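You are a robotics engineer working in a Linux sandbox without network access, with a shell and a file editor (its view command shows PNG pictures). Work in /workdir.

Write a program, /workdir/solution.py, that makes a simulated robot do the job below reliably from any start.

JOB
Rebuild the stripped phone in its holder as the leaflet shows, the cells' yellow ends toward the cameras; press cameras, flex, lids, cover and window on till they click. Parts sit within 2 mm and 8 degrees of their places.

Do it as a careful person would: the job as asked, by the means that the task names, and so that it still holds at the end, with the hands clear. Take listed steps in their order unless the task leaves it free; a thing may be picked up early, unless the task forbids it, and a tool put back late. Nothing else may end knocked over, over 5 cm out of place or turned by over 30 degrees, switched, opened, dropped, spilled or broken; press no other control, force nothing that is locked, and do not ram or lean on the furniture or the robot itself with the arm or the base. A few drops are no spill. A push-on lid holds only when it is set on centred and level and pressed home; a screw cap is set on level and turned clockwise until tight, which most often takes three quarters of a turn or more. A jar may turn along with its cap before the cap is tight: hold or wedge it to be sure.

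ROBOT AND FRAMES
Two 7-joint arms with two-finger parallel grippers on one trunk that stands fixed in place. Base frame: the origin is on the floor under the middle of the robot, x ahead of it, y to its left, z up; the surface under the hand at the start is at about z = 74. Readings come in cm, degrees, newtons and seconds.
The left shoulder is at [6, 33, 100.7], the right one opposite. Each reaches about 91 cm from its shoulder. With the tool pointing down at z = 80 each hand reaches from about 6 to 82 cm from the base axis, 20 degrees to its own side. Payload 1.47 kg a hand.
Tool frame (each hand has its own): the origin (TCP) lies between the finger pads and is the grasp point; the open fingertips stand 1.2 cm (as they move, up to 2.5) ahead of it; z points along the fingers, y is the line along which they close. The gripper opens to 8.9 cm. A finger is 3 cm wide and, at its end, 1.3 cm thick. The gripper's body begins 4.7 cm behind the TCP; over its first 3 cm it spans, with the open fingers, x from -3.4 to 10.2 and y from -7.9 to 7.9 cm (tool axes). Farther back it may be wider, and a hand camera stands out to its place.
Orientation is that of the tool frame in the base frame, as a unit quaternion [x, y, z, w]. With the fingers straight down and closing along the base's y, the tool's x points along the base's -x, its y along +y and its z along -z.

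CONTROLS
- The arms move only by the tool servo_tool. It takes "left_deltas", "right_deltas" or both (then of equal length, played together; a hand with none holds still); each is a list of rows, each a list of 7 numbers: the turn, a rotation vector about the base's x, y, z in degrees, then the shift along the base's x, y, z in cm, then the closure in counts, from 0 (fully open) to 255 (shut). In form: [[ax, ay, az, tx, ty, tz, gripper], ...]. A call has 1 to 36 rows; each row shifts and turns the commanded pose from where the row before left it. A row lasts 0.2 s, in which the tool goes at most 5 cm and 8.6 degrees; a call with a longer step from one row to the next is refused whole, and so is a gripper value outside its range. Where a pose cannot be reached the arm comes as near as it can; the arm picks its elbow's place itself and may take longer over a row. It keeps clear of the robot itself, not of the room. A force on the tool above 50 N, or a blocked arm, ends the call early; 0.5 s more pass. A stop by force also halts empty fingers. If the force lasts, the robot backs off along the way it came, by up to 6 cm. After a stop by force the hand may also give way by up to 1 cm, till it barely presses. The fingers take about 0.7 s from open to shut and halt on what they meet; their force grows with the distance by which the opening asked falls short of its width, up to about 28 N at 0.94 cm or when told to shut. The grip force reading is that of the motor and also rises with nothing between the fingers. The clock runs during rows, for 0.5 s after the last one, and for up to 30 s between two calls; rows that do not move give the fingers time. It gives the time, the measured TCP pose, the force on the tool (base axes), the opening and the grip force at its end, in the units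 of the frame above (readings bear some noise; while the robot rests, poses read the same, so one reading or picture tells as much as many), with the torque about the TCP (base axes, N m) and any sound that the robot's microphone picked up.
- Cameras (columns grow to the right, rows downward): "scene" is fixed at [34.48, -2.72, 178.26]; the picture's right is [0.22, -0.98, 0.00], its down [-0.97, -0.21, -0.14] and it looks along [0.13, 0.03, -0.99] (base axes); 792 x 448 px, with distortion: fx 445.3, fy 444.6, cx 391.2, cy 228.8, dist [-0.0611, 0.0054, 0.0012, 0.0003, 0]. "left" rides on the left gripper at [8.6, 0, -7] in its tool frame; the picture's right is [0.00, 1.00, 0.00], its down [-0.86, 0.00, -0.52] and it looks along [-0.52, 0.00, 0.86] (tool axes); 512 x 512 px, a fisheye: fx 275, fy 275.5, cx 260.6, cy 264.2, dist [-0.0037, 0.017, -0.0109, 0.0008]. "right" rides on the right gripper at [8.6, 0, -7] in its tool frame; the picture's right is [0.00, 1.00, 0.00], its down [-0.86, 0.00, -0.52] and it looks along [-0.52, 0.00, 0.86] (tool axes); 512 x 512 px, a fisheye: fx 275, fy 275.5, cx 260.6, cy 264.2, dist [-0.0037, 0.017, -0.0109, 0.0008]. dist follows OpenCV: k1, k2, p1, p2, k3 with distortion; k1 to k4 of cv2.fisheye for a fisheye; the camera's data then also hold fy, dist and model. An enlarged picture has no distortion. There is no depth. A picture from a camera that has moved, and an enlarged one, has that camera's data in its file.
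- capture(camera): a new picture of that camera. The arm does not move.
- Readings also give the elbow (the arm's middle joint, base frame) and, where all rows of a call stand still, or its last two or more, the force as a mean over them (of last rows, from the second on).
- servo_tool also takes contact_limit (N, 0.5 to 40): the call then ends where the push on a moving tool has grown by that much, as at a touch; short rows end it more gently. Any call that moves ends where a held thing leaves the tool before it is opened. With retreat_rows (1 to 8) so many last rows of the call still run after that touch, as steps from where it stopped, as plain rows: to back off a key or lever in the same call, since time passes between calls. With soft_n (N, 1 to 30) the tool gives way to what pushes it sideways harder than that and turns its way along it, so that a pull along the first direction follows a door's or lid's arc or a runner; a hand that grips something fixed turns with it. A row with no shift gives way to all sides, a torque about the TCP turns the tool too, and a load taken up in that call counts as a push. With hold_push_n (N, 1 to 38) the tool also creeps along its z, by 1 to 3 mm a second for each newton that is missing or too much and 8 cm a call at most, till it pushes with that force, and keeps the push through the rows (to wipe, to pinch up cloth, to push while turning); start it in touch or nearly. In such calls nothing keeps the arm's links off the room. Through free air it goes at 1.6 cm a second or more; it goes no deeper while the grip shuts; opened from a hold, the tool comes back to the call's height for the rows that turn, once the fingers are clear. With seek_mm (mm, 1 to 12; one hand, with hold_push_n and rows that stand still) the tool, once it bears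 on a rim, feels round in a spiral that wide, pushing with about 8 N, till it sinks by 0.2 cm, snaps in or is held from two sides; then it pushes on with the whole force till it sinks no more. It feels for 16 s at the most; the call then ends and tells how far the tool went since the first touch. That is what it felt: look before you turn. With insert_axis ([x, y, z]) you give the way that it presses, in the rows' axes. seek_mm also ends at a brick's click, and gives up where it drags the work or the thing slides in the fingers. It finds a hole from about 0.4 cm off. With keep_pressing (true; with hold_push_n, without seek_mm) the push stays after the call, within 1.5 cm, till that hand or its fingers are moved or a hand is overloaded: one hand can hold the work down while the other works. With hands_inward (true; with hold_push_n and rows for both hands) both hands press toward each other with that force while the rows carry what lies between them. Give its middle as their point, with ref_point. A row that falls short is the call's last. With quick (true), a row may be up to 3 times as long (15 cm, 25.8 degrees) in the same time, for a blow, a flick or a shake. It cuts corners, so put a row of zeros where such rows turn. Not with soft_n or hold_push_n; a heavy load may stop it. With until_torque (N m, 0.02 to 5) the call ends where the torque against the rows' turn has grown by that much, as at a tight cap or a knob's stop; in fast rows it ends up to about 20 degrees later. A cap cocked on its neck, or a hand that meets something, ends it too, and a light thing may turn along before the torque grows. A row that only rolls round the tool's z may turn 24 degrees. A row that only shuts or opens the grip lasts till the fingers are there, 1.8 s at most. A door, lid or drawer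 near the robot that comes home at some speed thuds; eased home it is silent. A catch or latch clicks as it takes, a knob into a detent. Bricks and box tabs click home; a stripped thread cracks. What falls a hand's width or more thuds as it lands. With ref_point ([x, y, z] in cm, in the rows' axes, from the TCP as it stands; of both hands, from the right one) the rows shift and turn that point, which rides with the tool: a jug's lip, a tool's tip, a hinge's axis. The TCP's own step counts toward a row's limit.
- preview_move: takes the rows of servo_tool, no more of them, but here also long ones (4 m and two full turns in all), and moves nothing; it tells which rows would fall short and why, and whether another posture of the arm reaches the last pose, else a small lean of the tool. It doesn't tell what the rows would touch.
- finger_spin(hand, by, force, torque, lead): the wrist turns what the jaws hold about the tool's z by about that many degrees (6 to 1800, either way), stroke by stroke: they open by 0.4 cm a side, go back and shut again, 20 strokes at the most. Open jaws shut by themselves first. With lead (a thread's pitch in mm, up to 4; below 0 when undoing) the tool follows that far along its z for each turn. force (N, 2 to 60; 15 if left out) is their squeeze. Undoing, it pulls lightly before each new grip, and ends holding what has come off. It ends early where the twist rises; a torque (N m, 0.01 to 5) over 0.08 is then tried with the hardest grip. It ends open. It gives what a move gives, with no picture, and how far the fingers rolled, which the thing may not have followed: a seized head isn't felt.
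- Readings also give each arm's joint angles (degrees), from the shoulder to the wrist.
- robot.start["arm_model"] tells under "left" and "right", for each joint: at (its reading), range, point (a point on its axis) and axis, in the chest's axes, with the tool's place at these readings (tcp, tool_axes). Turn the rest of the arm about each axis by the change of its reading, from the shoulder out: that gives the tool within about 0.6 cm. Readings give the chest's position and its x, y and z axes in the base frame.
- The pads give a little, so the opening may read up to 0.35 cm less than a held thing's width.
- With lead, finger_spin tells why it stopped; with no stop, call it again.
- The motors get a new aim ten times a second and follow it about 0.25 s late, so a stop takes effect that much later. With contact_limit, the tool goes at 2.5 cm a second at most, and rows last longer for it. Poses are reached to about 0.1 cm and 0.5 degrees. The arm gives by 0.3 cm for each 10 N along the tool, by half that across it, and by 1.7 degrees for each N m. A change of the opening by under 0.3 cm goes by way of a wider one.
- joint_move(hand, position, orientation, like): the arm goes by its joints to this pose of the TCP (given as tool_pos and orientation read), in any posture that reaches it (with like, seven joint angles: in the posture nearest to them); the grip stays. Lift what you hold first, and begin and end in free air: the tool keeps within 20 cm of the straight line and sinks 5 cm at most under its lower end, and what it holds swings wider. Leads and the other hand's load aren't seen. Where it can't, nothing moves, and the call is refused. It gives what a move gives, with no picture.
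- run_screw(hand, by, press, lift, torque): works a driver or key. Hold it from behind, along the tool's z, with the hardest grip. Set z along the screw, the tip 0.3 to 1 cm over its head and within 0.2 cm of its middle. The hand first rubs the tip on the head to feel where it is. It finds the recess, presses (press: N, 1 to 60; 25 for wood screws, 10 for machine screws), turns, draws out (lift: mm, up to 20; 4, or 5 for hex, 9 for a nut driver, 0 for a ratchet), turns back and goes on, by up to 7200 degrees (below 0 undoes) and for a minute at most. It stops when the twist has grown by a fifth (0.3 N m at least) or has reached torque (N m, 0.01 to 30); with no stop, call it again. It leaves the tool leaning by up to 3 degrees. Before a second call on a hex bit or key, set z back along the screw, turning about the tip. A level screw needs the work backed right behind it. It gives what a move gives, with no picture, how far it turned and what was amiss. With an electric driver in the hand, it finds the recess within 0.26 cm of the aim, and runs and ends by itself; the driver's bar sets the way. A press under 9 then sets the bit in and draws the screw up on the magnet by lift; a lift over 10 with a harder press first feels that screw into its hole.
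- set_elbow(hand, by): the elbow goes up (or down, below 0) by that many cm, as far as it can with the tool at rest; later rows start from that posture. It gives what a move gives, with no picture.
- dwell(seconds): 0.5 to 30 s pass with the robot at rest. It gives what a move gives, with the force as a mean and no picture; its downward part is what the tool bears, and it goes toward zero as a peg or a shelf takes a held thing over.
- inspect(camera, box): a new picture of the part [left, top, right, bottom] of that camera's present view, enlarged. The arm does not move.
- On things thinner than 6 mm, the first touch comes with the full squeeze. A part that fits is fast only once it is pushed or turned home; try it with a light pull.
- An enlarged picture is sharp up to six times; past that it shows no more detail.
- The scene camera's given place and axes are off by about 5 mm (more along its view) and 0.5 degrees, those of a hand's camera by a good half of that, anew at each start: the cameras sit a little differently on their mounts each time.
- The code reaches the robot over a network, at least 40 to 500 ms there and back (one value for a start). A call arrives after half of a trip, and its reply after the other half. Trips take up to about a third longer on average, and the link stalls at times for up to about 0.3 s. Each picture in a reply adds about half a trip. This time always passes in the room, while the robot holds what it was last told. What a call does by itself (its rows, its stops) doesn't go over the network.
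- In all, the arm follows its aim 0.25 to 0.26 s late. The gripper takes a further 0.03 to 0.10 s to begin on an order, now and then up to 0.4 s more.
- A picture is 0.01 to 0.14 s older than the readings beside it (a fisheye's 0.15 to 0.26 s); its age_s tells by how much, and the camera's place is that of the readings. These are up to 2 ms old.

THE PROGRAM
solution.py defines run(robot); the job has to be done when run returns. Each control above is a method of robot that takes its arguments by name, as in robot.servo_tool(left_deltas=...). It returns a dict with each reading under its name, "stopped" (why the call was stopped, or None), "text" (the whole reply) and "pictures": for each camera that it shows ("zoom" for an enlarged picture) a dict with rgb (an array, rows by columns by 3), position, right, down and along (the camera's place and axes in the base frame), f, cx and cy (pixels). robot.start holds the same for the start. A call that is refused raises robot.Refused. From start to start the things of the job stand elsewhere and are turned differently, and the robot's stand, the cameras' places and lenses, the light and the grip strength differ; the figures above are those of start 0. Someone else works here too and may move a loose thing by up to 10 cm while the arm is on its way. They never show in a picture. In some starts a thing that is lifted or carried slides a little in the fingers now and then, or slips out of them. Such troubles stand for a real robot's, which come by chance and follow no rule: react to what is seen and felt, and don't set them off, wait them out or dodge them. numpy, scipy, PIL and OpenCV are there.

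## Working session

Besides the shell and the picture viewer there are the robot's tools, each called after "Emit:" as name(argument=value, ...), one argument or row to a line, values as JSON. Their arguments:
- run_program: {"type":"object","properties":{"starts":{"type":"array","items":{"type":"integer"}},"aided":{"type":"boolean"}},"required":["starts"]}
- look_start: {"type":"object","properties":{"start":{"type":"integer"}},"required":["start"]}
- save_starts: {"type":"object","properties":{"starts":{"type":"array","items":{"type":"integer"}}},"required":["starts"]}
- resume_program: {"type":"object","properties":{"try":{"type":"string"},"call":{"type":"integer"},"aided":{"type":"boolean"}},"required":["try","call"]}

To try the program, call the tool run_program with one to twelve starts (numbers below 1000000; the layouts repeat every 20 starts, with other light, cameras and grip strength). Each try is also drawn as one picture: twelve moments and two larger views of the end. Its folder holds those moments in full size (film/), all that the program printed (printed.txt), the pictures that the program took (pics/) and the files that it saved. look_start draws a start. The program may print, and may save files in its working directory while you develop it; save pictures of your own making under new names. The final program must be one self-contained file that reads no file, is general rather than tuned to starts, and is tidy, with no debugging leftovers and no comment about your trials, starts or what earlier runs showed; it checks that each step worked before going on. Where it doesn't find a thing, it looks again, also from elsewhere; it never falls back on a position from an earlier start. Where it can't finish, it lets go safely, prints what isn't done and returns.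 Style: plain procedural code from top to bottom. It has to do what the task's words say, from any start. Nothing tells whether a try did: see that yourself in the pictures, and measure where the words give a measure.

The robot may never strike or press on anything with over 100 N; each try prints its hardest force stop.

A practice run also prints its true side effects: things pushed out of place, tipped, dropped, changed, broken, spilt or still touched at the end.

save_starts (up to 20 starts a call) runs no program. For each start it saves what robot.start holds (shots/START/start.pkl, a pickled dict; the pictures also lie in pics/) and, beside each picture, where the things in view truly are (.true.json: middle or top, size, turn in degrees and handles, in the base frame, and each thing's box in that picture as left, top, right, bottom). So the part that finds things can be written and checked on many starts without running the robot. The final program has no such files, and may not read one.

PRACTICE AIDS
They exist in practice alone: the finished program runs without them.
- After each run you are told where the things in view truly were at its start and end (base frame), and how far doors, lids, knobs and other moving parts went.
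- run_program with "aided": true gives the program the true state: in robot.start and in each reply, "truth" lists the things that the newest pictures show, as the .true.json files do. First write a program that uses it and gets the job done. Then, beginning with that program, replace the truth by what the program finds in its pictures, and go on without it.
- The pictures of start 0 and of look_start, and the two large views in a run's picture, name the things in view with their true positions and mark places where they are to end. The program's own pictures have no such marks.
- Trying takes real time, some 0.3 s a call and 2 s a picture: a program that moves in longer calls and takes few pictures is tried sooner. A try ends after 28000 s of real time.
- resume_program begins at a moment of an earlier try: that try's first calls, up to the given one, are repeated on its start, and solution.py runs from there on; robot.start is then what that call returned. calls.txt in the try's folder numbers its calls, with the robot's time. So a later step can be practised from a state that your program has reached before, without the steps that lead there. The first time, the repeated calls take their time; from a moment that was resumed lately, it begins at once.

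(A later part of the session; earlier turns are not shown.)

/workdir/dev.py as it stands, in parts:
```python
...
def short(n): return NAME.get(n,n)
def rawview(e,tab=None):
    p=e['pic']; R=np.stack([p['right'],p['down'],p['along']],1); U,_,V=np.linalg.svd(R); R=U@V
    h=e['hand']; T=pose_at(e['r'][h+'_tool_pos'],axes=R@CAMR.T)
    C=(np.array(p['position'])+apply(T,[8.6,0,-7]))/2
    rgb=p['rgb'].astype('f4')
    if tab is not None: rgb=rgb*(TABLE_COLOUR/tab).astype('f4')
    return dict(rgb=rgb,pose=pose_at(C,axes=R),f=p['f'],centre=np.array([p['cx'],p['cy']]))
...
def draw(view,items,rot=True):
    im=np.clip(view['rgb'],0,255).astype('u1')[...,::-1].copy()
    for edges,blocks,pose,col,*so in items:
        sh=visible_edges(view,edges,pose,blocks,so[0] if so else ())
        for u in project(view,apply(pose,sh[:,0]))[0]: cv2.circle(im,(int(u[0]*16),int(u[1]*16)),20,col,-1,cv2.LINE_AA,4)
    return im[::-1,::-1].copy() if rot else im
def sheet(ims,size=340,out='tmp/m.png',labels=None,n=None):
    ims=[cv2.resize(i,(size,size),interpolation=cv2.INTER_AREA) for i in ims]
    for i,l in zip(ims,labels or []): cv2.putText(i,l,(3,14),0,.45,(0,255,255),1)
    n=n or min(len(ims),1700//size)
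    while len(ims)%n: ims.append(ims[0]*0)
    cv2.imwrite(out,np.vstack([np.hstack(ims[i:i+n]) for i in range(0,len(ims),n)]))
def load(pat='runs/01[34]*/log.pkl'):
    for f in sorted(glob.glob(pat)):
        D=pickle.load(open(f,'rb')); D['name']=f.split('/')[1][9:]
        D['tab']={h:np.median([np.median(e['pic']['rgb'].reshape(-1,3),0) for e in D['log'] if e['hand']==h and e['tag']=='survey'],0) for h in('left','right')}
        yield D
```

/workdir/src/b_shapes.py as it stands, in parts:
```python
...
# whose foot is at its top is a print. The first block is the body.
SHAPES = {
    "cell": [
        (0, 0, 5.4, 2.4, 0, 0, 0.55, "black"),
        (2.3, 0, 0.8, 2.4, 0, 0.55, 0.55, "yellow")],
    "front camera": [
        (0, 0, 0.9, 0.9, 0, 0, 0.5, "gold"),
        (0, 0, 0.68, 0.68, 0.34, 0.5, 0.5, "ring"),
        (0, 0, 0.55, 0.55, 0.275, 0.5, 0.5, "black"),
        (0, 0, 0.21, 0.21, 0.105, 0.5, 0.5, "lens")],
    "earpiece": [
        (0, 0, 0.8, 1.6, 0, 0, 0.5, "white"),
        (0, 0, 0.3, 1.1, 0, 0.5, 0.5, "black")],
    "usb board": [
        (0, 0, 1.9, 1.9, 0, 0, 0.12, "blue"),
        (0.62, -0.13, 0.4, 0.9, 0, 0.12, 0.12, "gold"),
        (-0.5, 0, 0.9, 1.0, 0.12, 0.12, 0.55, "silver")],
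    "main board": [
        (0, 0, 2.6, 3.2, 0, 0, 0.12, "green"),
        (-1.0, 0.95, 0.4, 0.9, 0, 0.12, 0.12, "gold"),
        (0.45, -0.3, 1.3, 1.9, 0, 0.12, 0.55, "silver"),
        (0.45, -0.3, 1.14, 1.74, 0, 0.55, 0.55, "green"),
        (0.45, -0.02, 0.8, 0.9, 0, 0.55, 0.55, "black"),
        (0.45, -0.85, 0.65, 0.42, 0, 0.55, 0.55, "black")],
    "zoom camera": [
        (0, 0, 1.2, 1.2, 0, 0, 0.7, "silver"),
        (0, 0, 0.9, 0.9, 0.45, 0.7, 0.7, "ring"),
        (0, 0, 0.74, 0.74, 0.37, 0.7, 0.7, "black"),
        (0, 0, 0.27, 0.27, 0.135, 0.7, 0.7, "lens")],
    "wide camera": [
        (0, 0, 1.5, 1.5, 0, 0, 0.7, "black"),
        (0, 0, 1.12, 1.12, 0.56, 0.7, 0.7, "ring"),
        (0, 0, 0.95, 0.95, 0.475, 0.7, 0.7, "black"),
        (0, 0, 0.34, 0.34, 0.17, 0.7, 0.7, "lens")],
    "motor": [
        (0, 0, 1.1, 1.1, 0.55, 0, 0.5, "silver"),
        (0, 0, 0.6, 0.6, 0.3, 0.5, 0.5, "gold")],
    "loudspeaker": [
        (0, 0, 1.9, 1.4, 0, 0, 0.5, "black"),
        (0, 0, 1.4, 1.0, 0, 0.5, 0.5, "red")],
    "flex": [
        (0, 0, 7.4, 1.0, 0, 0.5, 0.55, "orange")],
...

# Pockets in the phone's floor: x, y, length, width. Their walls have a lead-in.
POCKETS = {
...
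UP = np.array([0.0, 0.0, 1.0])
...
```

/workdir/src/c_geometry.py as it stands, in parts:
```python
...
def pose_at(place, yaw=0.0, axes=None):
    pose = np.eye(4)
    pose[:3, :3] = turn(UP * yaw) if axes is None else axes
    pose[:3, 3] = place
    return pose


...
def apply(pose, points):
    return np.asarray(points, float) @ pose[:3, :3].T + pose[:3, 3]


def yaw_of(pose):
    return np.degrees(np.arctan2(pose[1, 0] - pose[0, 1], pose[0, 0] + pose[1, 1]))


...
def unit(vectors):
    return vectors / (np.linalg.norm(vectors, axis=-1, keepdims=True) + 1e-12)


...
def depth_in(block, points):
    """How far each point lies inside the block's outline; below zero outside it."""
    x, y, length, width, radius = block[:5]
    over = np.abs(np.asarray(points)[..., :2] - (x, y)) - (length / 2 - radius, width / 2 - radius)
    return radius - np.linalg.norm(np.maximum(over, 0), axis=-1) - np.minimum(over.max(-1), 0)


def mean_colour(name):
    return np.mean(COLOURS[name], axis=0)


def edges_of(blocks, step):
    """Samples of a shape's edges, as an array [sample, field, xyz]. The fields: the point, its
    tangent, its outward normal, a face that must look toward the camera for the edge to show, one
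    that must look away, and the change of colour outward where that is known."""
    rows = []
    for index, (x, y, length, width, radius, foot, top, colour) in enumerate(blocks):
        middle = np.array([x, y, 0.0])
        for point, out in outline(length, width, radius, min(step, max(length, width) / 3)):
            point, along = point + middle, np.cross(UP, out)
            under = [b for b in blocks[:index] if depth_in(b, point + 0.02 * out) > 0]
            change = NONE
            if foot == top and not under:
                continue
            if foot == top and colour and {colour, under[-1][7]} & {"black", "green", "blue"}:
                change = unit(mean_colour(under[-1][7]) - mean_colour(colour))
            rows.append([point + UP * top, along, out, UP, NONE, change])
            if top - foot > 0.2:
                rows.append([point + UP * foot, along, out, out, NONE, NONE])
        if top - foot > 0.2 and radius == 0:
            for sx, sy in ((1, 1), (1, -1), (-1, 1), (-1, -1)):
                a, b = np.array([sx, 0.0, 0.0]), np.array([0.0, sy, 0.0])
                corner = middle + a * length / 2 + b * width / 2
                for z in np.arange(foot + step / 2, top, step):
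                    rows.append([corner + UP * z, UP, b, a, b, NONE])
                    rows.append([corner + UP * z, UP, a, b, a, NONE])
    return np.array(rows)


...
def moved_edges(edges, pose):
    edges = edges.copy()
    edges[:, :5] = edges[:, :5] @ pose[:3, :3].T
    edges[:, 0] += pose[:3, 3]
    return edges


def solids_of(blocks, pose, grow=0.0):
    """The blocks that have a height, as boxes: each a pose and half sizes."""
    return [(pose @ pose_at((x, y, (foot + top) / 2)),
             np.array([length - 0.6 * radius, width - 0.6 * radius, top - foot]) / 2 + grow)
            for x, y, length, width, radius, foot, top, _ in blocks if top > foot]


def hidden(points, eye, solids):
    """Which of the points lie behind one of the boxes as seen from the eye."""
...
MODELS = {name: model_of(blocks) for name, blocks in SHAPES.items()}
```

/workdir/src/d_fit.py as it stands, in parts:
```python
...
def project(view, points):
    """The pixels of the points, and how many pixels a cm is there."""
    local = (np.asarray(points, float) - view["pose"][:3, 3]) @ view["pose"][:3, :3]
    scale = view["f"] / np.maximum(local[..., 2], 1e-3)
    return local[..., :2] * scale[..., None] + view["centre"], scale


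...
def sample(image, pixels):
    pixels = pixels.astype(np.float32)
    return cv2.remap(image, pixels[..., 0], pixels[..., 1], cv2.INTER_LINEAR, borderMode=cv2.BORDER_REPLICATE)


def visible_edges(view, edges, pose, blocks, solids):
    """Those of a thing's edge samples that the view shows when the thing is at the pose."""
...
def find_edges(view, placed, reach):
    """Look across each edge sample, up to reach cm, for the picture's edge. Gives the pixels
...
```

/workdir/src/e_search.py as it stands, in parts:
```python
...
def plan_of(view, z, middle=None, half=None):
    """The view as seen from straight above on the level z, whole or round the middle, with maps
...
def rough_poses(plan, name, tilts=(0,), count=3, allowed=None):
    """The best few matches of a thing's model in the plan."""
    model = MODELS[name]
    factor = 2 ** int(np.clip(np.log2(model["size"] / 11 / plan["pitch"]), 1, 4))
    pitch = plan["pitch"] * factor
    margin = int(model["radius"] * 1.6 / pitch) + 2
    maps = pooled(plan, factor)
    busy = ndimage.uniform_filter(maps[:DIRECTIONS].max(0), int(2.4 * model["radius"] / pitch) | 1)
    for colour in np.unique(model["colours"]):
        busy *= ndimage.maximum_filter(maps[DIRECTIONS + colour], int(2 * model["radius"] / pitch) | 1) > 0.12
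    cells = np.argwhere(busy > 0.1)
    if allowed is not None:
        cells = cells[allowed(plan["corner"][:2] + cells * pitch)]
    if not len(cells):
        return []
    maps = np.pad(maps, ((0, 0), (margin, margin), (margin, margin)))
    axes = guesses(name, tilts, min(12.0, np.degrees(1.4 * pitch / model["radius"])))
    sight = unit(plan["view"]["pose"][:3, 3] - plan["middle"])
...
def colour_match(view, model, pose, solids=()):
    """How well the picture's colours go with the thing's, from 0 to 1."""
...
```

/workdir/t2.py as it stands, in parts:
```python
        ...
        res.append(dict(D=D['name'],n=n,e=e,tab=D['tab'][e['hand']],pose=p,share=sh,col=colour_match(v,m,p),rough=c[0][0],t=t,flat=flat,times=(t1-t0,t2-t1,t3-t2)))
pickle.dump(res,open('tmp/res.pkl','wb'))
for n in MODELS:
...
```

```bash
cd /workdir; sed -i 's/| 1) > 0.12$/| 1) > 0.0/' src/e_search.py; python t2.py | head -18; cat > t3.py <<'E'
exec(open('dev.py').read())
res=pickle.load(open('tmp/res.pkl','rb'))
from collections import defaultdict
S=defaultdict(list)
for r in res:
    if r['share']<.45: continue
    v=rawview(r['e'],r['tab']); m=MODELS[r['n']]
    P=apply(r['pose'],m['spots']); u=project(v,P)[0]; ok=~hidden(P,v['pose'][:3,3],solids_of(m['blocks'],r['pose'],-.02))
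    c=sample(v['rgb'],u[None])[0]
    for k in np.unique(m['colours']):
        s=ok&(m['colours']==k)
        if s.any(): S[(list(COLOURS)[k],r['n'])].append(np.median(c[s],0))
for k in sorted(S):
    a=np.array(S[k]); a=a[np.argsort(a.sum(1))]
    print(k,' '.join(str(a[int(q*(len(a)-1))].astype(int).tolist()).replace(' ','') for q in (0,.15,.35,.5,.65,.85,1)))
E
python t3.py
```

```text
moved 23 wide camera
moved 27 cell
cell          30 rough [0.51 0.71] share [0.4  0.89] col [0.58 0.84] dyaw 3.3 dxy 0.61 [0.02 0.02 0.01]
front camera  15 rough [0.2  0.46] share [0.82 0.93] col [0.1  0.39] dyaw 0.6 dxy 0.59 [0.01 0.01 0.02]
earpiece      15 rough [0.74 0.84] share [0.92 0.97] col [0.68 0.84] dyaw 0.7 dxy 0.48 [0.01 0.02 0.02]
usb board     15 rough [0.57 0.72] share [0.63 0.82] col [0.28 0.65] dyaw 7.0 dxy 0.63 [0.01 0.01 0.01]
main board    16 rough [0.41 0.59] share [0.48 0.61] col [0.14 0.39] dyaw 5.9 dxy 0.6 [0.01 0.09 0.02]
zoom camera   16 rough [0.39 0.64] share [0.82 0.95] col [0.18 0.57] dyaw 0.6 dxy 0.4 [0.01 0.01 0.02]
wide camera   15 rough [0.51 0.59] share [0.83 0.93] col [0.3  0.65] dyaw 0.7 dxy 0.58 [0.01 0.03 0.02]
motor         15 rough [0.61 0.73] share [0.44 0.95] col [0.35 0.74] dyaw 0.5 dxy 0.66 [0.01 0.01 0.01]
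loudspeaker   15 rough [0.22 0.71] share [0.45 0.92] col [0.16 0.77] dyaw 0.8 dxy 0.58 [0.01 0.04 0.01]
flex          15 rough [0.4  0.84] share [0.52 0.96] col [0.26 0.88] dyaw 1.4 dxy 0.53 [0.02 0.06 0.01]
speaker lid   10 rough [0.21 0.9 ] share [0.2  0.95] col [0.14 0.84] dyaw 76.6 dxy 1.19 [0.02 0.02 0.02]
copper lid    11 rough [0.55 0.74] share [0.84 0.93] col [0.63 0.79] dyaw 0.8 dxy 0.49 [0.01 0.01 0.01]
cover         15 rough [0.32 0.51] share [0.69 0.87] col [0.45 0.74] dyaw 0.6 dxy 0.54 [0.73 0.05 0.02]
window        11 rough [0.54 0.67] share [0.84 0.9 ] col [0.51 0.65] dyaw 0.7 dxy 0.45 [0.01 0.04 0.02]
20 copper lid tilt 16 15 z 74.6 74.26 [0.71 0.92 0.8 ] [0.01 0.06 0.01]
21 window tilt 24 24 z 74.8 75.0 [0.6  0.86 0.5 ] [0.01 0.27 0.02]
('black', 'cell') [54,53,52] [58,58,56] [71,71,69] [78,77,73] [93,93,90] [100,100,98] [119,119,119]
('black', 'earpiece') [50,48,45] [56,55,52] [62,60,59] [71,70,66] [75,74,70] [89,88,84] [100,99,94]
('black', 'front camera') [39,36,31] [43,39,35] [59,55,50] [125,121,121] [134,133,126] [144,144,147] [202,199,187]
('black', 'loudspeaker') [44,43,40] [49,47,45] [51,50,48] [55,54,52] [63,63,60] [73,72,70] [97,97,95]
('black', 'main board') [48,46,44] [51,50,48] [61,59,56] [78,77,74] [81,81,78] [88,87,84] [98,98,94]
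('black', 'speaker lid') [43,43,42] [49,47,44] [54,53,50] [61,60,57] [63,62,57] [81,81,79] [127,126,119]
('black', 'wide camera') [47,46,44] [49,47,45] [55,53,50] [71,70,67] [82,81,78] [91,90,85] [100,101,100]
('black', 'window') [38,38,35] [42,40,35] [45,43,38] [49,48,44] [51,50,46] [91,89,84] [196,194,185]
('black', 'zoom camera') [30,28,24] [40,39,34] [46,44,40] [114,115,115] [127,127,118] [173,172,165] [203,201,189]
('blue', 'usb board') [42,71,129] [51,79,138] [50,81,145] [49,83,151] [51,84,152] [95,109,144] [98,117,159]
('copper', 'copper lid') [163,107,59] [166,112,62] [170,118,66] [183,127,72] [201,141,82] [218,164,102] [211,197,145]
('gold', 'front camera') [154,114,30] [215,172,58] [224,199,84] [197,196,185] [217,216,202] [236,237,188] [257,259,196]
('gold', 'main board') [56,106,59] [90,95,73] [156,117,34] [118,141,110] [222,211,112] [225,224,136] [233,235,167]
('gold', 'motor') [154,116,32] [157,117,32] [169,125,36] [178,136,39] [192,148,44] [227,227,183] [236,241,202]
('gold', 'usb board') [155,116,31] [157,118,32] [171,127,35] [175,133,38] [179,138,39] [217,218,144] [224,225,162]
('green', 'main board') [45,87,52] [48,102,60] [72,108,78] [87,116,90] [96,126,99] [98,133,103] [112,143,113]
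('lens', 'front camera') [48,56,90] [52,61,101] [68,77,116] [127,131,152] [135,140,164] [145,149,170] [204,202,200]
('lens', 'wide camera') [44,52,83] [54,64,104] [58,67,102] [63,74,117] [119,125,146] [154,156,168] [196,197,204]
('lens', 'window') [48,57,90] [50,59,93] [52,63,102] [55,65,102] [62,74,120] [109,112,132] [197,197,199]
('lens', 'zoom camera') [41,52,92] [48,57,90] [57,67,110] [117,123,141] [131,134,146] [175,177,186] [205,205,208]
('orange', 'flex') [186,103,38] [190,105,37] [196,112,40] [209,118,43] [212,118,41] [215,120,42] [199,146,109]
('red', 'loudspeaker') [110,36,28] [184,56,47] [186,57,47] [194,60,51] [197,63,54] [200,81,74] [201,107,101]
('ring', 'front camera') [86,84,78] [131,130,127] [157,155,150] [198,196,197] [214,216,212] [217,220,222] [240,240,227]
('ring', 'wide camera') [89,86,81] [94,93,88] [100,99,93] [157,157,152] [200,202,196] [211,212,210] [220,221,215]
('ring', 'window') [76,76,73] [86,85,81] [90,87,81] [102,101,95] [110,108,103] [190,191,183] [216,219,220]
('ring', 'zoom camera') [90,88,82] [95,94,87] [123,123,118] [165,165,158] [204,209,212] [218,221,216] [232,232,226]
('silver', 'main board') [126,145,122] [165,166,150] [197,193,179] [192,194,187] [201,198,185] [212,215,213] [224,224,219]
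('silver', 'motor') [159,155,141] [169,166,153] [185,178,163] [184,180,167] [197,194,181] [227,226,224] [256,258,252]
('silver', 'speaker lid') [149,150,147] [180,176,164] [184,180,168] [196,201,202] [210,207,193] [219,218,213] [225,227,223]
('silver', 'usb board') [163,159,146] [166,162,150] [167,165,152] [186,180,164] [186,183,172] [217,219,216] [227,226,220]
('silver', 'zoom camera') [169,166,153] [177,174,161] [210,208,196] [217,216,210] [223,223,221] [229,232,234] [245,240,227]
('teal', 'cover') [45,114,110] [47,124,120] [51,126,122] [48,130,125] [52,131,126] [58,137,132] [61,154,149]
('white', 'earpiece') [195,192,178] [197,195,184] [217,212,192] [217,215,201] [218,217,204] [235,231,215] [250,246,227]
('yellow', 'cell') [201,167,54] [216,181,38] [212,176,53] [197,183,85] [212,183,88] [221,195,100] [235,209,105]
```

```bash
cd /workdir; cat > t4.py <<'E'
exec(open('dev.py').read())
res=pickle.load(open('tmp/res.pkl','rb'))
ims=[];lab=[]
for n,k in (('front camera',3),('zoom camera',2),('wide camera',2),('window',1),('main board',4),('usb board',3),('speaker lid',1),('loudspeaker',1),('flex',1),('motor',1),('cell',1)):
    for r in sorted([r for r in res if r['n']==n],key=lambda r:r['share']*r['col'])[:k]:
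        v=rawview(r['e'],r['tab']); m=MODELS[n]
        ims.append(draw(v,[(m['edges'],m['blocks'],r['pose'],(0,0,255))])); lab.append('%s %s %.2f %.2f'%(r['D'],n,r['share'],r['col']))
sheet(ims,labels=lab)
E
python t4.py
```

```text
(no output)
```

View /workdir/tmp/m.png

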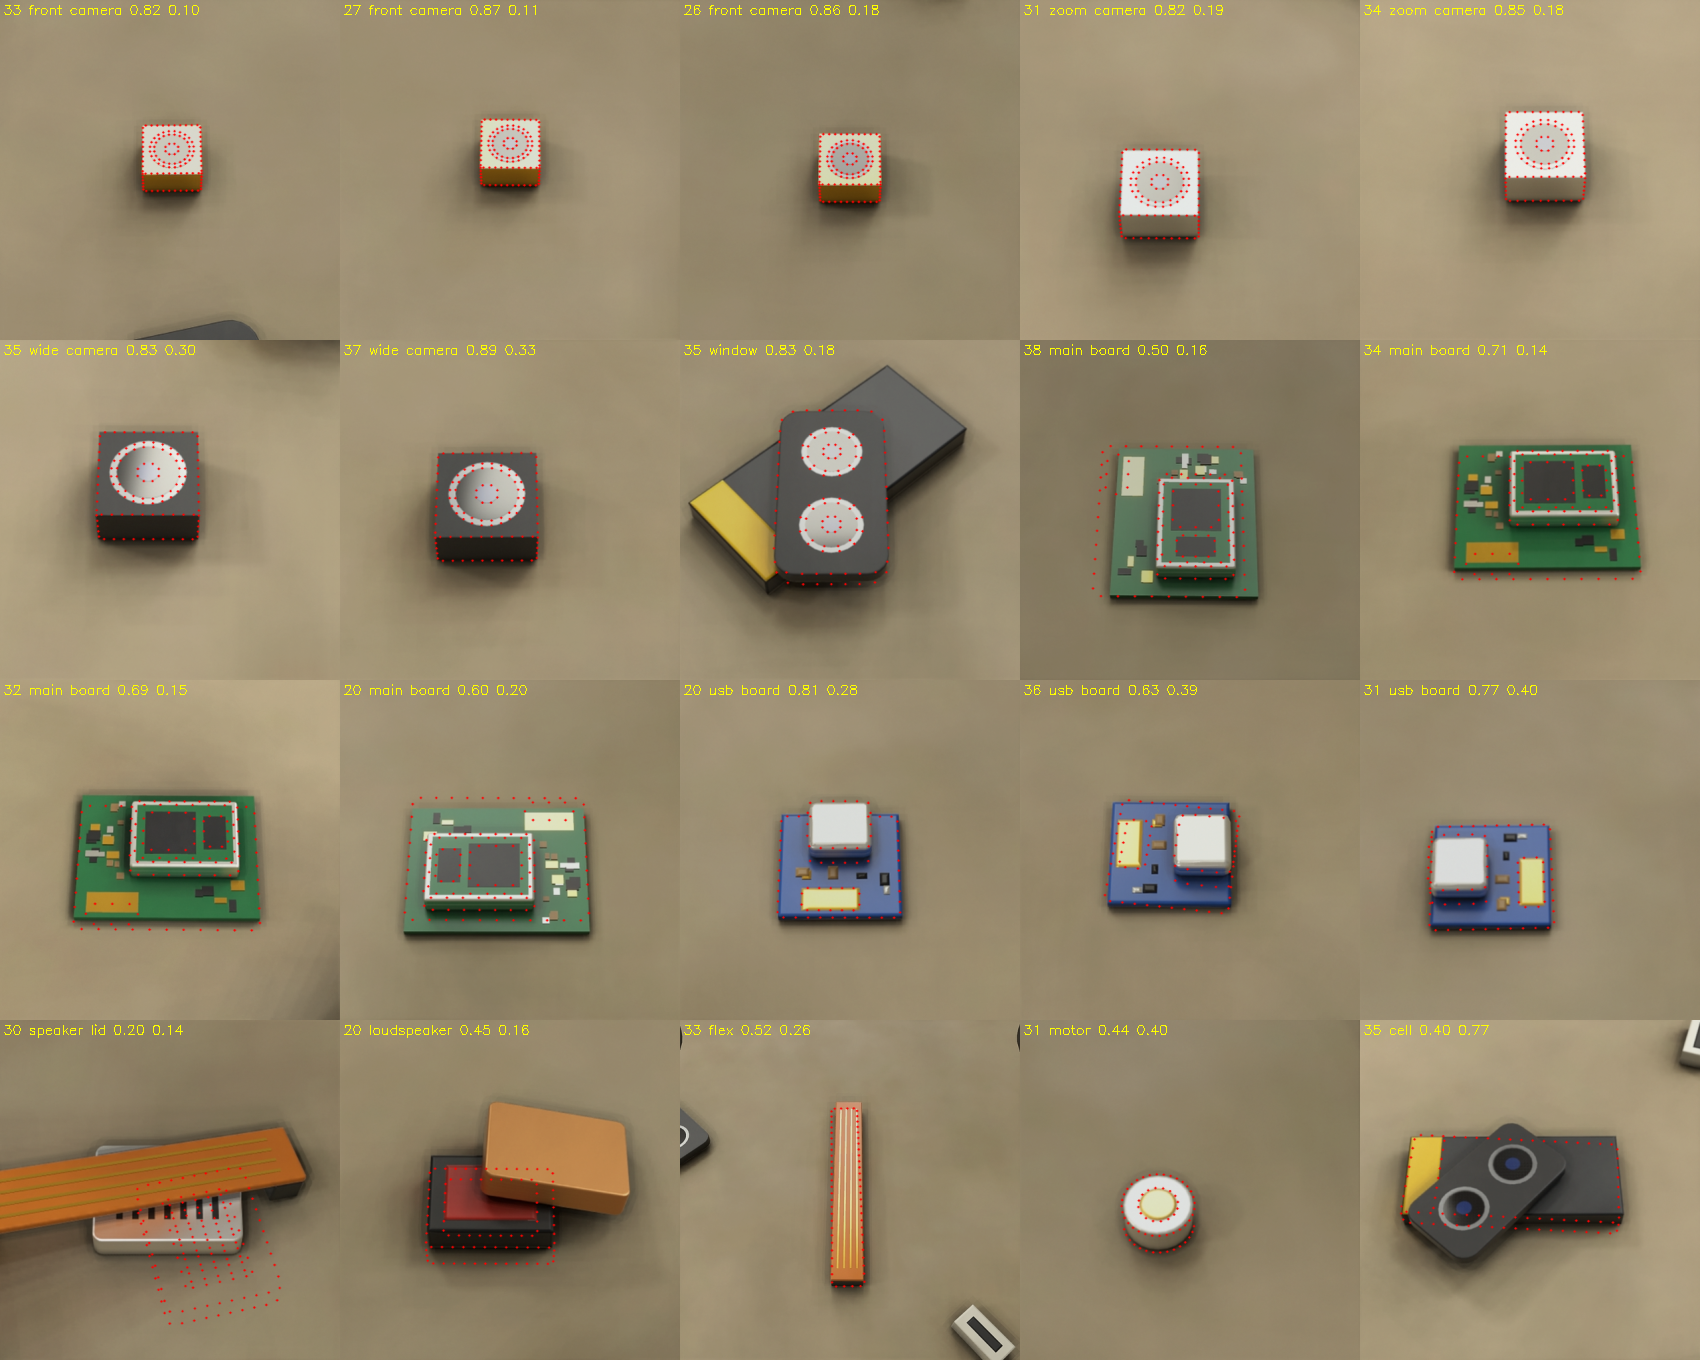

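```bash
cd /workdir; sed -i 's/(0.45, -0.3, /(0.25, -0.3, /; s/(0.45, -0.02, /(0.25, -0.02, /; s/(0.45, -0.85, /(0.25, -0.85, /' src/b_shapes.py; python t2.py | sed -n 6,7p; cat > t5.py <<'E'
exec(open('dev.py').read())
import sys
res=pickle.load(open('tmp/res.pkl','rb'))
def owner(blocks,ed):
    o=[]
    for p,t in zip(ed[:,0],ed[:,1]):
        c=[(abs(depth_in(b,p))+min(abs(p[2]-b[6]),abs(p[2]-b[5]) if b[6]>b[5] else 9,0 if t[2]>.9 and b[6]>b[5] else 9),i) for i,b in enumerate(blocks)]
        o.append(min(c)[1])
    return np.array(o)
def calib(n,views,fixed_outer=True):
    blocks=[list(b) for b in SHAPES[n]]; B=len(blocks); b0=np.array([b[:7] for b in blocks],float)
    poses=[p for v,p in views]
    for reach in (.12,.08,.05,.04,.03,.03,.03,.03):
        reach*=max(1,MODELS[n]['size']/4)
        ed=edges_of(blocks,MODELS[n]['size']/20); H=np.zeros((5*B,5*B)); g=np.zeros(5*B); allm=[];allo=[]
        for i,(v,_) in enumerate(views):
            p,sh=fit(v,ed,blocks,poses[i],[1,1,1,.3,.3,20],[reach],prior=pose_at(poses[i][:3,3],yaw_of(poses[i]))); poses[i]=p
            s=visible_edges(v,ed,p,blocks,()); o=owner(blocks,s)
            found,across,st=find_edges(v,moved_edges(s,p),reach)
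            P=apply(p,s[:,0]); u,sc=project(v,P); miss=((found-u)*across).sum(1)/sc
            pull=np.c_[across,-((u-v['centre'])*across).sum(1)/v['f']]@v['pose'][:3,:3].T
            Jp=np.c_[pull,np.radians(np.cross(P-p[:3,3],pull))]; pl=pull@p[:3,:3]
            J=np.zeros((len(s),5*B))
            for k in range(len(s)):
                b=blocks[o[k]]; q=s[k,0]; j=5*o[k]
                J[k,j:j+2]=pl[k,:2]
                if b[4]*2>=b[2]-1e-6: J[k,j+2]=pl[k]@s[k,2]/2
                else: J[k,j+2:j+4]=pl[k,:2]*(q[:2]-b[:2])/np.array(b[2:4])
                if abs(q[2]-b[6])<1e-6:
                    par=o[k] if b[6]>b[5] else max(jj for jj in range(o[k]) if blocks[jj][6]>blocks[jj][5] and depth_in(blocks[jj],q)>-.01)
                    J[k,5*par+4]=pl[k,2]
            w=st**2/(st**2+9)/(1+(miss/(reach/3))**2)/.01**2
            A=Jp.T*w@Jp+np.diag([0,0,1e-3,1/.1**2,1/.1**2,1e-3]); Bm=Jp.T*w@J
            H+=J.T*w@J-Bm.T@np.linalg.solve(A,Bm); g+=J.T@(w*miss)-Bm.T@np.linalg.solve(A,Jp.T@(w*miss))
            allm+=list(miss*np.sign((pl*s[:,2]).sum(1)+1e-9)); allo+=list(o*2+(s[:,0,2]<1e-6))
        pr=np.ones(5*B)*10; pr[:4]=1e12
        if n in FIXTOP: pr[4]=1e12
        d=np.linalg.solve(H+np.diag(pr),g)
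        old=[b[6] for b in blocks]
        for i,b in enumerate(blocks):
            circ=b[4]*2>=b[2]-1e-6
            for k in range(4): b[k]+=d[5*i+k]
            if circ: b[3]=b[2]; b[4]=b[2]/2
        for i,b in enumerate(blocks):
            if SHAPES[n][i][6]>SHAPES[n][i][5]:
                for bb in blocks:
                    for k in (5,6):
                        if bb[k]==old[i]: bb[k]=old[i]+d[5*i+4]+1e-12*(i+1)
    allm=np.array(allm);allo=np.array(allo)
    print(n,len(views))
    for i,b in enumerate(blocks): print('    ',np.round(b[:7],3).tolist(),b[7],'res %.3f'%np.median(abs(allm[allo==2*i])), 'foot %.3f'%np.median(allm[allo==2*i+1]) if (allo==2*i+1).any() else '')
FIXTOP=('flex',)
for n in (sys.argv[1:] or MODELS):
    views=[(rawview(r['e'],r['tab']),r['pose']) for r in res if r['n']==n and r['flat'] and r['share']>.6]
    if views: calib(n,views)
E
python t5.py
```

```text
usb board     15 rough [0.57 0.72] share [0.63 0.82] col [0.28 0.65] dyaw 7.0 dxy 0.63 [0.01 0.01 0.02]
main board    16 rough [0.46 0.62] share [0.65 0.74] col [0.22 0.46] dyaw 1.9 dxy 0.43 [0.01 0.07 0.02]
cell 28
     [0.0, -0.0, 5.4, 2.4, 0.0, 0.0, 0.527] black res 0.004 foot 0.000
     [2.294, 0.0, 0.803, 2.4, 0.0, 0.527, 0.527] yellow res 0.004 
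front camera 15
     [-0.0, -0.0, 0.9, 0.9, 0.0, 0.0, 0.459] gold res 0.002 foot -0.000
     [0.003, 0.003, 0.556, 0.556, 0.278, 0.459, 0.459] ring res 0.002 
     [0.003, 0.003, 0.556, 0.556, 0.278, 0.459, 0.459] black res 0.002 
     [0.006, 0.009, 0.196, 0.196, 0.098, 0.459, 0.459] lens res 0.006 
earpiece 15
     [0.0, 0.0, 0.8, 1.6, 0.0, 0.0, 0.475] white res 0.001 foot 0.000
     [-0.0, -0.0, 0.297, 1.097, 0.0, 0.475, 0.475] black res 0.001 Traceback (most recent call last):
  File "/workdir/t5.py", line 55, in <module>
    if views: calib(n,views)
              ~~~~~^^^^^^^^^
  File "/workdir/t5.py", line 30, in calib
    par=o[k] if b[6]>b[5] else max(jj for jj in range(o[k]) if blocks[jj][6]>blocks[jj][5] and depth_in(blocks[jj],q)>-.01)
                               ~~~^^^^^^^^^^^^^^^^^^^^^^^^^^^^^^^^^^^^^^^^^^^^^^^^^^^^^^^^^^^^^^^^^^^^^^^^^^^^^^^^^^^^^^^^^
ValueError: max() iterable argument is empty
```

```bash
cd /workdir; python - <<'E'
s=open('t5.py').read()
s=s.replace("depth_in(blocks[jj],q)>-.01)","(jj==0 or depth_in(blocks[jj],q)>-.01))")
s=s.replace("for reach in (.12,.08,.05,.04,.03,.03,.03,.03):","for reach in ((.1,.08,.05,.04,.03,.03,.03,.03) if 'board' in n or n in('cover','motor','loudspeaker') else (.025,)*5):")
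s=s.replace("ed=edges_of(blocks,MODELS[n]['size']/20)","ed=edges_of([b[:5]+[b[6] if abs(b[5]-b[6])<1e-6 else b[5]]+b[6:] for b in blocks],MODELS[n]['size']/20)")
open('t5.py','w').write(s)
E
python t5.py
```

```text
cell 28
     [0.0, 0.0, 5.4, 2.4, 0.0, 0.0, 0.526] black res 0.004 foot -0.000
     [2.294, 0.0, 0.803, 2.4, 0.0, 0.526, 0.526] yellow res 0.003 
front camera 15
     [-0.0, -0.0, 0.9, 0.9, 0.0, 0.0, 0.463] gold res 0.001 foot -0.008
     [-0.0, -0.001, 0.681, 0.681, 0.341, 0.463, 0.463] ring res 0.002 
     [0.003, 0.003, 0.556, 0.556, 0.278, 0.463, 0.463] black res 0.003 
     [0.006, 0.01, 0.196, 0.196, 0.098, 0.463, 0.463] lens res 0.006 
earpiece 15
     [0.0, 0.0, 0.8, 1.6, 0.0, 0.0, 0.475] white res 0.001 foot 0.000
     [-0.0, -0.0, 0.297, 1.097, 0.0, 0.475, 0.475] black res 0.001 Traceback (most recent call last):
  File "/workdir/t5.py", line 55, in <module>
    if views: calib(n,views)
              ~~~~~^^^^^^^^^
  File "/workdir/t5.py", line 30, in calib
    par=o[k] if b[6]>b[5] else max(jj for jj in range(o[k]) if blocks[jj][6]>blocks[jj][5] and (jj==0 or depth_in(blocks[jj],q)>-.01))
                               ~~~^^^^^^^^^^^^^^^^^^^^^^^^^^^^^^^^^^^^^^^^^^^^^^^^^^^^^^^^^^^^^^^^^^^^^^^^^^^^^^^^^^^^^^^^^^^^^^^^^^^^
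ValueError: max() iterable argument is empty
```

```bash
cd /workdir; sed -i "s/FIXTOP=('flex',)/FIXTOP=('flex','usb board','main board')/" t5.py; python t5.py | tail -n +12
```

```text
usb board 15
     [-0.0, 0.0, 1.9, 1.9, 0.0, 0.0, 0.12] blue res 0.002 
     [0.652, -0.149, 0.402, 0.901, 0.0, 0.12, 0.12] gold res 0.002 
     [-0.499, 0.002, 0.875, 0.98, 0.12, 0.12, 0.447] silver res 0.006 
main board 16
     [0.0, 0.0, 2.6, 3.2, 0.0, 0.0, 0.12] green res 0.002 
     [-1.0, 0.95, 0.405, 0.905, 0.0, 0.12, 0.12] gold res 0.001 
     [0.239, -0.297, 1.274, 1.874, 0.0, 0.12, 0.511] silver res 0.005 
     [0.2, -0.3, 1.197, 1.696, 0.0, 0.511, 0.511] green res 0.001 
     [0.199, -0.05, 0.902, 0.899, 0.0, 0.511, 0.511] black res 0.001 
     [0.2, -0.83, 0.701, 0.399, 0.0, 0.511, 0.511] black res 0.001 
zoom camera 16
     [-0.0, -0.0, 1.2, 1.2, 0.0, 0.0, 0.671] silver res 0.001 foot -0.000
     [-0.001, -0.0, 0.909, 0.909, 0.455, 0.671, 0.671] ring res 0.002 
     [0.002, 0.002, 0.743, 0.743, 0.371, 0.671, 0.671] black res 0.003 
     [0.006, 0.006, 0.266, 0.266, 0.133, 0.671, 0.671] lens res 0.007 
wide camera 15
     [-0.0, -0.0, 1.5, 1.5, 0.0, 0.0, 0.706] black res 0.002 foot 0.001
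     [0.002, 0.002, 1.135, 1.135, 0.568, 0.706, 0.706] ring res 0.001 
     [0.003, 0.002, 0.931, 0.931, 0.465, 0.706, 0.706] black res 0.002 
     [0.004, 0.003, 0.34, 0.34, 0.17, 0.706, 0.706] lens res 0.006 
motor 14
     [-0.0, -0.0, 1.1, 1.1, 0.55, 0.0, 0.465] silver res 0.002 foot -0.001
     [0.0, 0.0, 0.601, 0.601, 0.3, 0.465, 0.465] gold res 0.002 
loudspeaker 14
     [0.0, 0.0, 1.9, 1.4, 0.0, 0.0, 0.521] black res 0.003 foot -0.000
     [-0.001, -0.002, 1.409, 1.005, 0.0, 0.521, 0.521] red res 0.004 
flex 14
     [0.0, -0.0, 7.4, 1.0, 0.0, 0.5, 0.55] orange res 0.003 
speaker lid 9
     [-0.0, 0.0, 2.2, 1.7, 0.12, 0.0, 0.414] silver res 0.005 foot -0.001
     [-0.715, -0.003, 0.097, 0.995, 0.0, 0.414, 0.414] black res 0.002 
     [-0.476, -0.002, 0.097, 0.994, 0.0, 0.414, 0.414] black res 0.002 
     [-0.238, -0.002, 0.097, 0.995, 0.0, 0.414, 0.414] black res 0.001 
     [0.001, -0.002, 0.096, 0.994, 0.0, 0.414, 0.414] black res 0.001 
     [0.239, -0.003, 0.097, 0.993, 0.0, 0.414, 0.414] black res 0.001 
     [0.478, -0.002, 0.097, 0.994, 0.0, 0.414, 0.414] black res 0.001 
     [0.716, -0.003, 0.097, 0.993, 0.0, 0.414, 0.414] black res 0.002 
copper lid 11
     [-0.0, -0.0, 1.7, 2.2, 0.12, 0.0, 0.435] copper res 0.003 foot -0.000
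cover 15
     [-0.0, 0.0, 12.8, 5.9, 0.55, 0.0, 0.924] teal res 0.004 foot -0.003
     [4.442, 1.809, 3.386, 1.68, 0.0, 0.924, 0.924] None res 0.005 
window 11
     [0.0, -0.0, 3.8, 2.1, 0.4, 0.0, 0.422] black res 0.006 foot 0.001
     [-0.865, 0.001, 1.211, 1.211, 0.605, 0.422, 0.422] ring res 0.001 
     [-0.865, 0.001, 0.989, 0.989, 0.495, 0.422, 0.422] black res 0.002 
     [-0.867, 0.0, 0.364, 0.364, 0.182, 0.422, 0.422] lens res 0.004 
     [0.857, -0.0, 1.211, 1.211, 0.606, 0.422, 0.422] ring res 0.001 
     [0.857, -0.0, 0.99, 0.99, 0.495, 0.422, 0.422] black res 0.001 
     [0.856, -0.001, 0.365, 0.365, 0.182, 0.422, 0.422] lens res 0.003 
```

```bash
cd /workdir; python - <<'E'
s=open('src/b_shapes.py').read()
a=s.index('SHAPES = {'); b=s.index('# Pockets in')
s=s[:a]+'''SHAPES = {
    "cell": [
        (0, 0, 5.4, 2.4, 0, 0.02, 0.55, "black"),
        (2.295, 0, 0.8, 2.4, 0, 0.55, 0.55, "yellow")],
    "front camera": [
        (0, 0, 0.9, 0.9, 0, 0.03, 0.5, "gold"),
        (0, 0, 0.68, 0.68, 0.34, 0.5, 0.5, "ring"),
        (0, 0, 0.556, 0.556, 0.278, 0.5, 0.5, "glass"),
        (0, 0, 0.2, 0.2, 0.1, 0.5, 0.5, "lens")],
    "earpiece": [
        (0, 0, 0.8, 1.6, 0, 0.025, 0.5, "white"),
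        (0, 0, 0.3, 1.1, 0, 0.5, 0.5, "black")],
    "usb board": [
        (0, 0, 1.9, 1.9, 0, 0, 0.15, "blue"),
        (0.65, -0.15, 0.4, 0.9, 0, 0.15, 0.15, "gold"),
        (-0.5, 0, 0.88, 0.98, 0.12, 0.15, 0.5, "silver")],
    "main board": [
        (0, 0, 2.6, 3.2, 0, 0, 0.15, "green"),
        (-1.0, 0.95, 0.4, 0.9, 0, 0.15, 0.15, "gold"),
        (0.2, -0.3, 1.38, 1.88, 0, 0.15, 0.545, "silver"),
        (0.2, -0.3, 1.2, 1.7, 0, 0.545, 0.545, "green"),
        (0.2, -0.05, 0.9, 0.9, 0, 0.545, 0.545, "black"),
        (0.2, -0.83, 0.7, 0.4, 0, 0.545, 0.545, "black")],
    "zoom camera": [
        (0, 0, 1.2, 1.2, 0, 0.03, 0.7, "silver"),
        (0, 0, 0.91, 0.91, 0.455, 0.7, 0.7, "ring"),
        (0, 0, 0.744, 0.744, 0.372, 0.7, 0.7, "glass"),
        (0, 0, 0.27, 0.27, 0.135, 0.7, 0.7, "lens")],
    "wide camera": [
        (0, 0, 1.5, 1.5, 0, 0, 0.7, "black"),
        (0, 0, 1.136, 1.136, 0.568, 0.7, 0.7, "ring"),
        (0, 0, 0.93, 0.93, 0.465, 0.7, 0.7, "glass"),
        (0, 0, 0.34, 0.34, 0.17, 0.7, 0.7, "lens")],
    "motor": [
        (0, 0, 1.1, 1.1, 0.55, 0.035, 0.5, "silver"),
        (0, 0, 0.6, 0.6, 0.3, 0.5, 0.5, "gold")],
    "loudspeaker": [
        (0, 0, 1.9, 1.4, 0, 0, 0.5, "black"),
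        (0, 0, 1.41, 1.0, 0, 0.5, 0.5, "red")],
    "flex": [
        (0, 0, 7.4, 1.0, 0, 0.5, 0.55, "orange")],
    "speaker lid": [
        (0, 0, 2.2, 1.7, 0.12, 0, 0.4, "silver"),
        *[(0.239 * k, 0, 0.097, 0.995, 0, 0.4, 0.4, "black") for k in range(-3, 4)]],
    "copper lid": [
        (0, 0, 1.7, 2.2, 0.12, 0.015, 0.45, "copper")],
    "cover": [
        (0, 0, 12.8, 5.9, 0.55, 0.03, 0.95, "teal"),
        (4.44, 1.81, 3.39, 1.68, 0, 0.95, 0.95, None)],
    "window": [
        (0, 0, 3.76, 2.08, 0.4, 0, 0.4, "black"),
        *[(x, 0, d, d, d / 2, 0.4, 0.4, colour) for x in (-0.85, 0.85)
          for d, colour in ((1.196, "ring"), (0.978, "glass"), (0.36, "lens"))]],
    "holder": [
        (0, 0, 16.0, 9.6, 0.1, -2.6, -1.45, "grey"),
        (0, 0, 12.8, 5.9, 0.55, -0.3, 0, "grey"),
        *[(x, 0, 1.1, 3.4, 0, -1.45, -0.15, "black") for x in (-6.97, 6.97)],
        *[(x, y, 0.52, 0.52, 0.26, -0.14, -0.14, "silver") for x in (-7, 7) for y in (-1, 1)]],
    "rest": [
        (0, 0, 5.0, 16.0, 0, 0, 0.4, "sky")],
}

# The shades of each colour, from shadow to glare, in a picture balanced on the table's colour.
TABLE_COLOUR = np.array([165.0, 150.0, 120.0])
COLOURS = {
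    "black": ((35, 34, 32), (105, 105, 103)),
    "glass": ((30, 29, 27), (200, 198, 188)),
    "lens": ((45, 53, 92), (65, 75, 117), (130, 134, 152), (200, 200, 203)),
    "ring": ((80, 79, 75), (225, 226, 222)),
    "grey": ((90, 95, 100), (200, 200, 205)),
    "silver": ((155, 152, 142), (255, 255, 250)),
    "white": ((185, 182, 170), (255, 252, 238)),
    "yellow": ((195, 160, 40), (216, 181, 45), (240, 215, 115)),
    "gold": ((150, 112, 30), (215, 172, 55), (230, 220, 120), (235, 237, 195)),
    "copper": ((155, 100, 55), (218, 160, 98), (225, 212, 158)),
    "orange": ((180, 100, 36), (220, 123, 43), (210, 155, 115)),
    "red": ((150, 45, 38), (200, 63, 54), (205, 110, 104)),
    "green": ((42, 90, 52), (55, 120, 68), (112, 143, 113)),
    "blue": ((40, 68, 125), (52, 86, 155), (100, 118, 160)),
    "teal": ((42, 108, 104), (62, 155, 150), (110, 170, 165)),
    "sky": ((65, 115, 165), (100, 155, 210)),
}

'''+s[b:]
open('src/b_shapes.py','w').write(s)
s=open('src/c_geometry.py').read()
s=s.replace('''def mean_colour(name):
    return np.mean(COLOURS[name], axis=0)


''','').replace('''{"black", "green", "blue"}''','''{"black", "glass", "green", "blue"}''').replace("unit(mean_colour(under[-1][7]) - mean_colour(colour))","unit(np.subtract(COLOURS[under[-1][7]][0], COLOURS[colour][0]))")
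open('src/c_geometry.py','w').write(s)
s=open('src/e_search.py').read()
s=s.replace("| 1) > 0.0\n","| 1) > 0.12\n")
open('src/e_search.py','w').write(s)
E
python t2.py | head -16
cat > t6.py <<'E'
exec(open('dev.py').read())
import time,sys
from multiprocessing import Pool
def work(D):
    out=[]; t0=time.time()
    H=D['H']
    for i,e in enumerate(D['log']):
        if e['tag']!='survey': continue
        v=rawview(e,D['tab'][e['hand']]); plan=plan_of(v,74.5)
        for n,m in MODELS.items():
            if n in('holder','rest'): continue
            tr=[t for t in e['truth'] if short(t['name'])==n]
            for ro,p in rough_poses(plan,n,count=3,allowed=lambda q:(q[:,0]<H[0]+27)):
                k=max(1,m['size']/2.5)
                p,sh=fit(v,m['edges'],m['blocks'],p,[1,1,.3,2,2,20],np.array([.15,.1,.06])*k)
                top=apply(p,UP*m['height']/2)
                d=[np.hypot(*(top[:2]-t['centre'][:2])) for t in tr]
                t=tr[int(np.argmin(d))] if d and min(d)<1.2 else None
                near=min([(np.hypot(*(top[:2]-u['centre'][:2])),u['name']) for u in e['truth']]+[(4,'?')])[1]
                out.append(dict(D=D['name'],i=i,n=n,ro=ro,sh=sh,col=colour_match(v,m,p),t=t,pose=p,near=near,rel=top-H))
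    print(D['name'],round(time.time()-t0,1),end=' ')
    return out
with Pool(2) as P: R=sum(P.map(work,list(load())),[])
pickle.dump(R,open('tmp/sur.pkl','wb'))
E
cat > t7.py <<'E'
exec(open('dev.py').read())
R=pickle.load(open('tmp/sur.pkl','rb'))
sc=lambda r:r['sh']*np.sqrt(r['col']*r['ro'])
for n in MODELS:
    if n in('holder','rest'): continue
    T=[];F=[];X=[]
    for d in sorted({r['D'] for r in R}):
        rs=[r for r in R if r['D']==d and r['n']==n]
        for c in {tuple(r['t']['centre']) for r in rs if r['t']} or [None]:
            b=max([r for r in rs if r['t'] and tuple(r['t']['centre'])==c],key=sc,default=None)
            if b is None: X.append(d+':none')
            elif b['t']['tilt']>1 or b['t']['foot_top_z'][0]>74.05: X.append('%s:t%d %.2f'%(d,b['t']['tilt'],sc(b)))
            else: T.append((round(sc(b),2),d))
        f=max([r for r in rs if not r['t']],key=sc,default=None)
        if f: F.append((round(sc(f),2),d,f['near'][:10] if f['near']!='?' else f['rel'][:2].round().tolist()))
    print(n,'| true',' '.join('%.2f(%s)'%t for t in sorted(T)[:4]),'med %.2f'%np.median([t[0] for t in T]),'| false',' '.join('%.2f(%s %s)'%t for t in sorted(F,key=lambda t:-t[0])[:3]),'|',' '.join(X))
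E
export OMP_NUM_THREADS=1; time python t6.py; python t7.py
```

```text
moved 23 wide camera
moved 27 cell
cell          30 rough [0.51 0.71] share [0.56 0.91] col [0.52 0.88] dyaw 1.0 dxy 0.61 [0.02 0.02 0.01]
front camera  15 rough [0.65 0.8 ] share [0.84 0.95] col [0.78 0.87] dyaw 0.9 dxy 0.58 [0.01 0.01 0.02]
earpiece      15 rough [0.81 0.87] share [0.9  0.98] col [0.76 0.92] dyaw 0.7 dxy 0.47 [0.01 0.02 0.02]
usb board     15 rough [0.76 0.86] share [0.77 0.93] col [0.68 0.76] dyaw 0.9 dxy 0.62 [0.01 0.01 0.02]
main board    16 rough [0.67 0.84] share [0.9  0.94] col [0.68 0.79] dyaw 0.7 dxy 0.38 [0.01 0.05 0.02]
zoom camera   16 rough [0.76 0.86] share [0.84 0.96] col [0.75 0.93] dyaw 0.7 dxy 0.4 [0.01 0.02 0.02]
wide camera   15 rough [0.69 0.8 ] share [0.86 0.94] col [0.75 0.87] dyaw 0.7 dxy 0.58 [0.01 0.02 0.02]
motor         15 rough [0.79 0.89] share [0.89 0.98] col [0.81 0.91] dyaw 0.5 dxy 0.64 [0.01 0.01 0.01]
loudspeaker   15 rough [0.26 0.76] share [0.42 0.92] col [0.23 0.91] dyaw 5.1 dxy 0.58 [0.01 0.04 0.02]
flex          15 rough [0.77 0.88] share [0.75 0.98] col [0.81 0.91] dyaw 0.8 dxy 0.53 [0.04 0.06 0.01]
speaker lid   10 rough [0.18 0.9 ] share [0.23 0.96] col [0.19 0.87] dyaw 11.1 dxy 1.33 [0.01 0.02 0.02]
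copper lid    11 rough [0.65 0.87] share [0.83 0.94] col [0.74 0.95] dyaw 0.8 dxy 0.49 [0.01 0.01 0.01]
cover         15 rough [0.53 0.6 ] share [0.77 0.93] col [0.8  0.91] dyaw 0.6 dxy 0.54 [0.34 0.05 0.02]
window        11 rough [0.76 0.8 ] share [0.86 0.91] col [0.75 0.86] dyaw 0.7 dxy 0.45 [0.01 0.03 0.01]
23 65.8 26 71.1 30 69.3 31 56.9 34 35.4 35 49.9 36 55.6 37 83.3 cell | true 0.39(33) 0.49(31) 0.53(29) 0.54(35) med 0.74 | false 0.18(23 battery ce) 0.18(27 battery ce) 0.17(29 battery ce) | 
front camera | true 0.35(32) 0.38(36) 0.40(35) 0.41(34) med 0.44 | false 0.45(20 speaker li) 0.45(35 zoom camer) 0.45(38 speaker li) | 26:none 33:none 39:none
earpiece | true 0.81(29) 0.81(36) 0.83(34) 0.83(39) med 0.85 | false 0.54(31 speaker li) 0.49(23 speaker li) 0.49(33 speaker li) | 37:t19 0.75
usb board | true 0.54(29) 0.56(31) 0.57(20) 0.59(21) med 0.64 | false 0.24(33 speaker li) 0.16(32 [24.0, 2.0]) 0.15(23 zoom camer) | 33:t19 0.73
main board | true 0.50(29) 0.53(23) 0.54(31) 0.54(32) med 0.58 | false 0.19(32 speaker li) 0.17(39 battery ce) 0.16(33 speaker li) | 
zoom camera | true 0.60(31) 0.61(32) 0.64(27) 0.66(37) med 0.67 | false 0.51(37 speaker li) 0.49(34 speaker li) 0.48(38 speaker li) | 
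wide camera | true 0.61(23) 0.69(27) 0.71(36) 0.71(38) med 0.75 | false 0.43(20 camera win) 0.43(31 [3.0, 2.0]) 0.41(37 camera win) | 
motor | true 0.68(29) 0.69(32) 0.71(39) 0.72(26) med 0.78 | false 0.54(34 [-0.0, 6.0]) 0.50(37 [0.0, -6.0]) 0.47(23 [0.0, 6.0]) | 
loudspeaker | true 0.17(20) 0.56(21) 0.56(29) 0.56(39) med 0.62 | false 0.19(35 [27.0, 4.0]) 0.14(32 [27.0, -7.0]) 0.14(34 [26.0, 10.0]) | 
flex | true 0.43(34) 0.66(21) 0.67(33) 0.72(32) med 0.79 | false 0.54(20 flex bridg) 0.52(31 flex bridg) 0.52(37 flex bridg) | 30:t10 0.82
speaker lid | true 0.64(35) 0.69(33) 0.69(34) 0.72(38) med 0.75 | false 0.27(35 [6.0, -2.0]) 0.25(30 main board) 0.25(37 [7.0, -2.0]) | 26:t51 0.68 29:t50 0.36 30:none 32:t14 0.82 36:t0 0.67 39:t19 0.55
copper lid | true 0.70(35) 0.76(34) 0.80(26) 0.80(37) med 0.84 | false 0.44(30 speaker li) 0.37(33 flex bridg) 0.35(21 flex bridg) | 20:t16 0.60 29:t37 0.73 31:t41 0.63 32:t15 0.83 39:t0 0.86
cover | true 0.45(27) 0.48(35) 0.50(29) 0.59(21) med 0.68 | false 0.38(31 teal back ) 0.34(34 teal back ) 0.32(20 teal back ) | 
window | true 0.59(31) 0.67(37) 0.68(20) 0.70(23) med 0.75 | false 0.35(39 camera win) 0.34(31 [4.0, 2.0]) 0.32(36 [4.0, 2.0]) | 21:t24 0.57 27:t0 0.68 35:t0 0.72 38:t24 0.68 39:t27 0.62
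real	8m46.426s
user	7m7.003s
sys	9m17.461s
```

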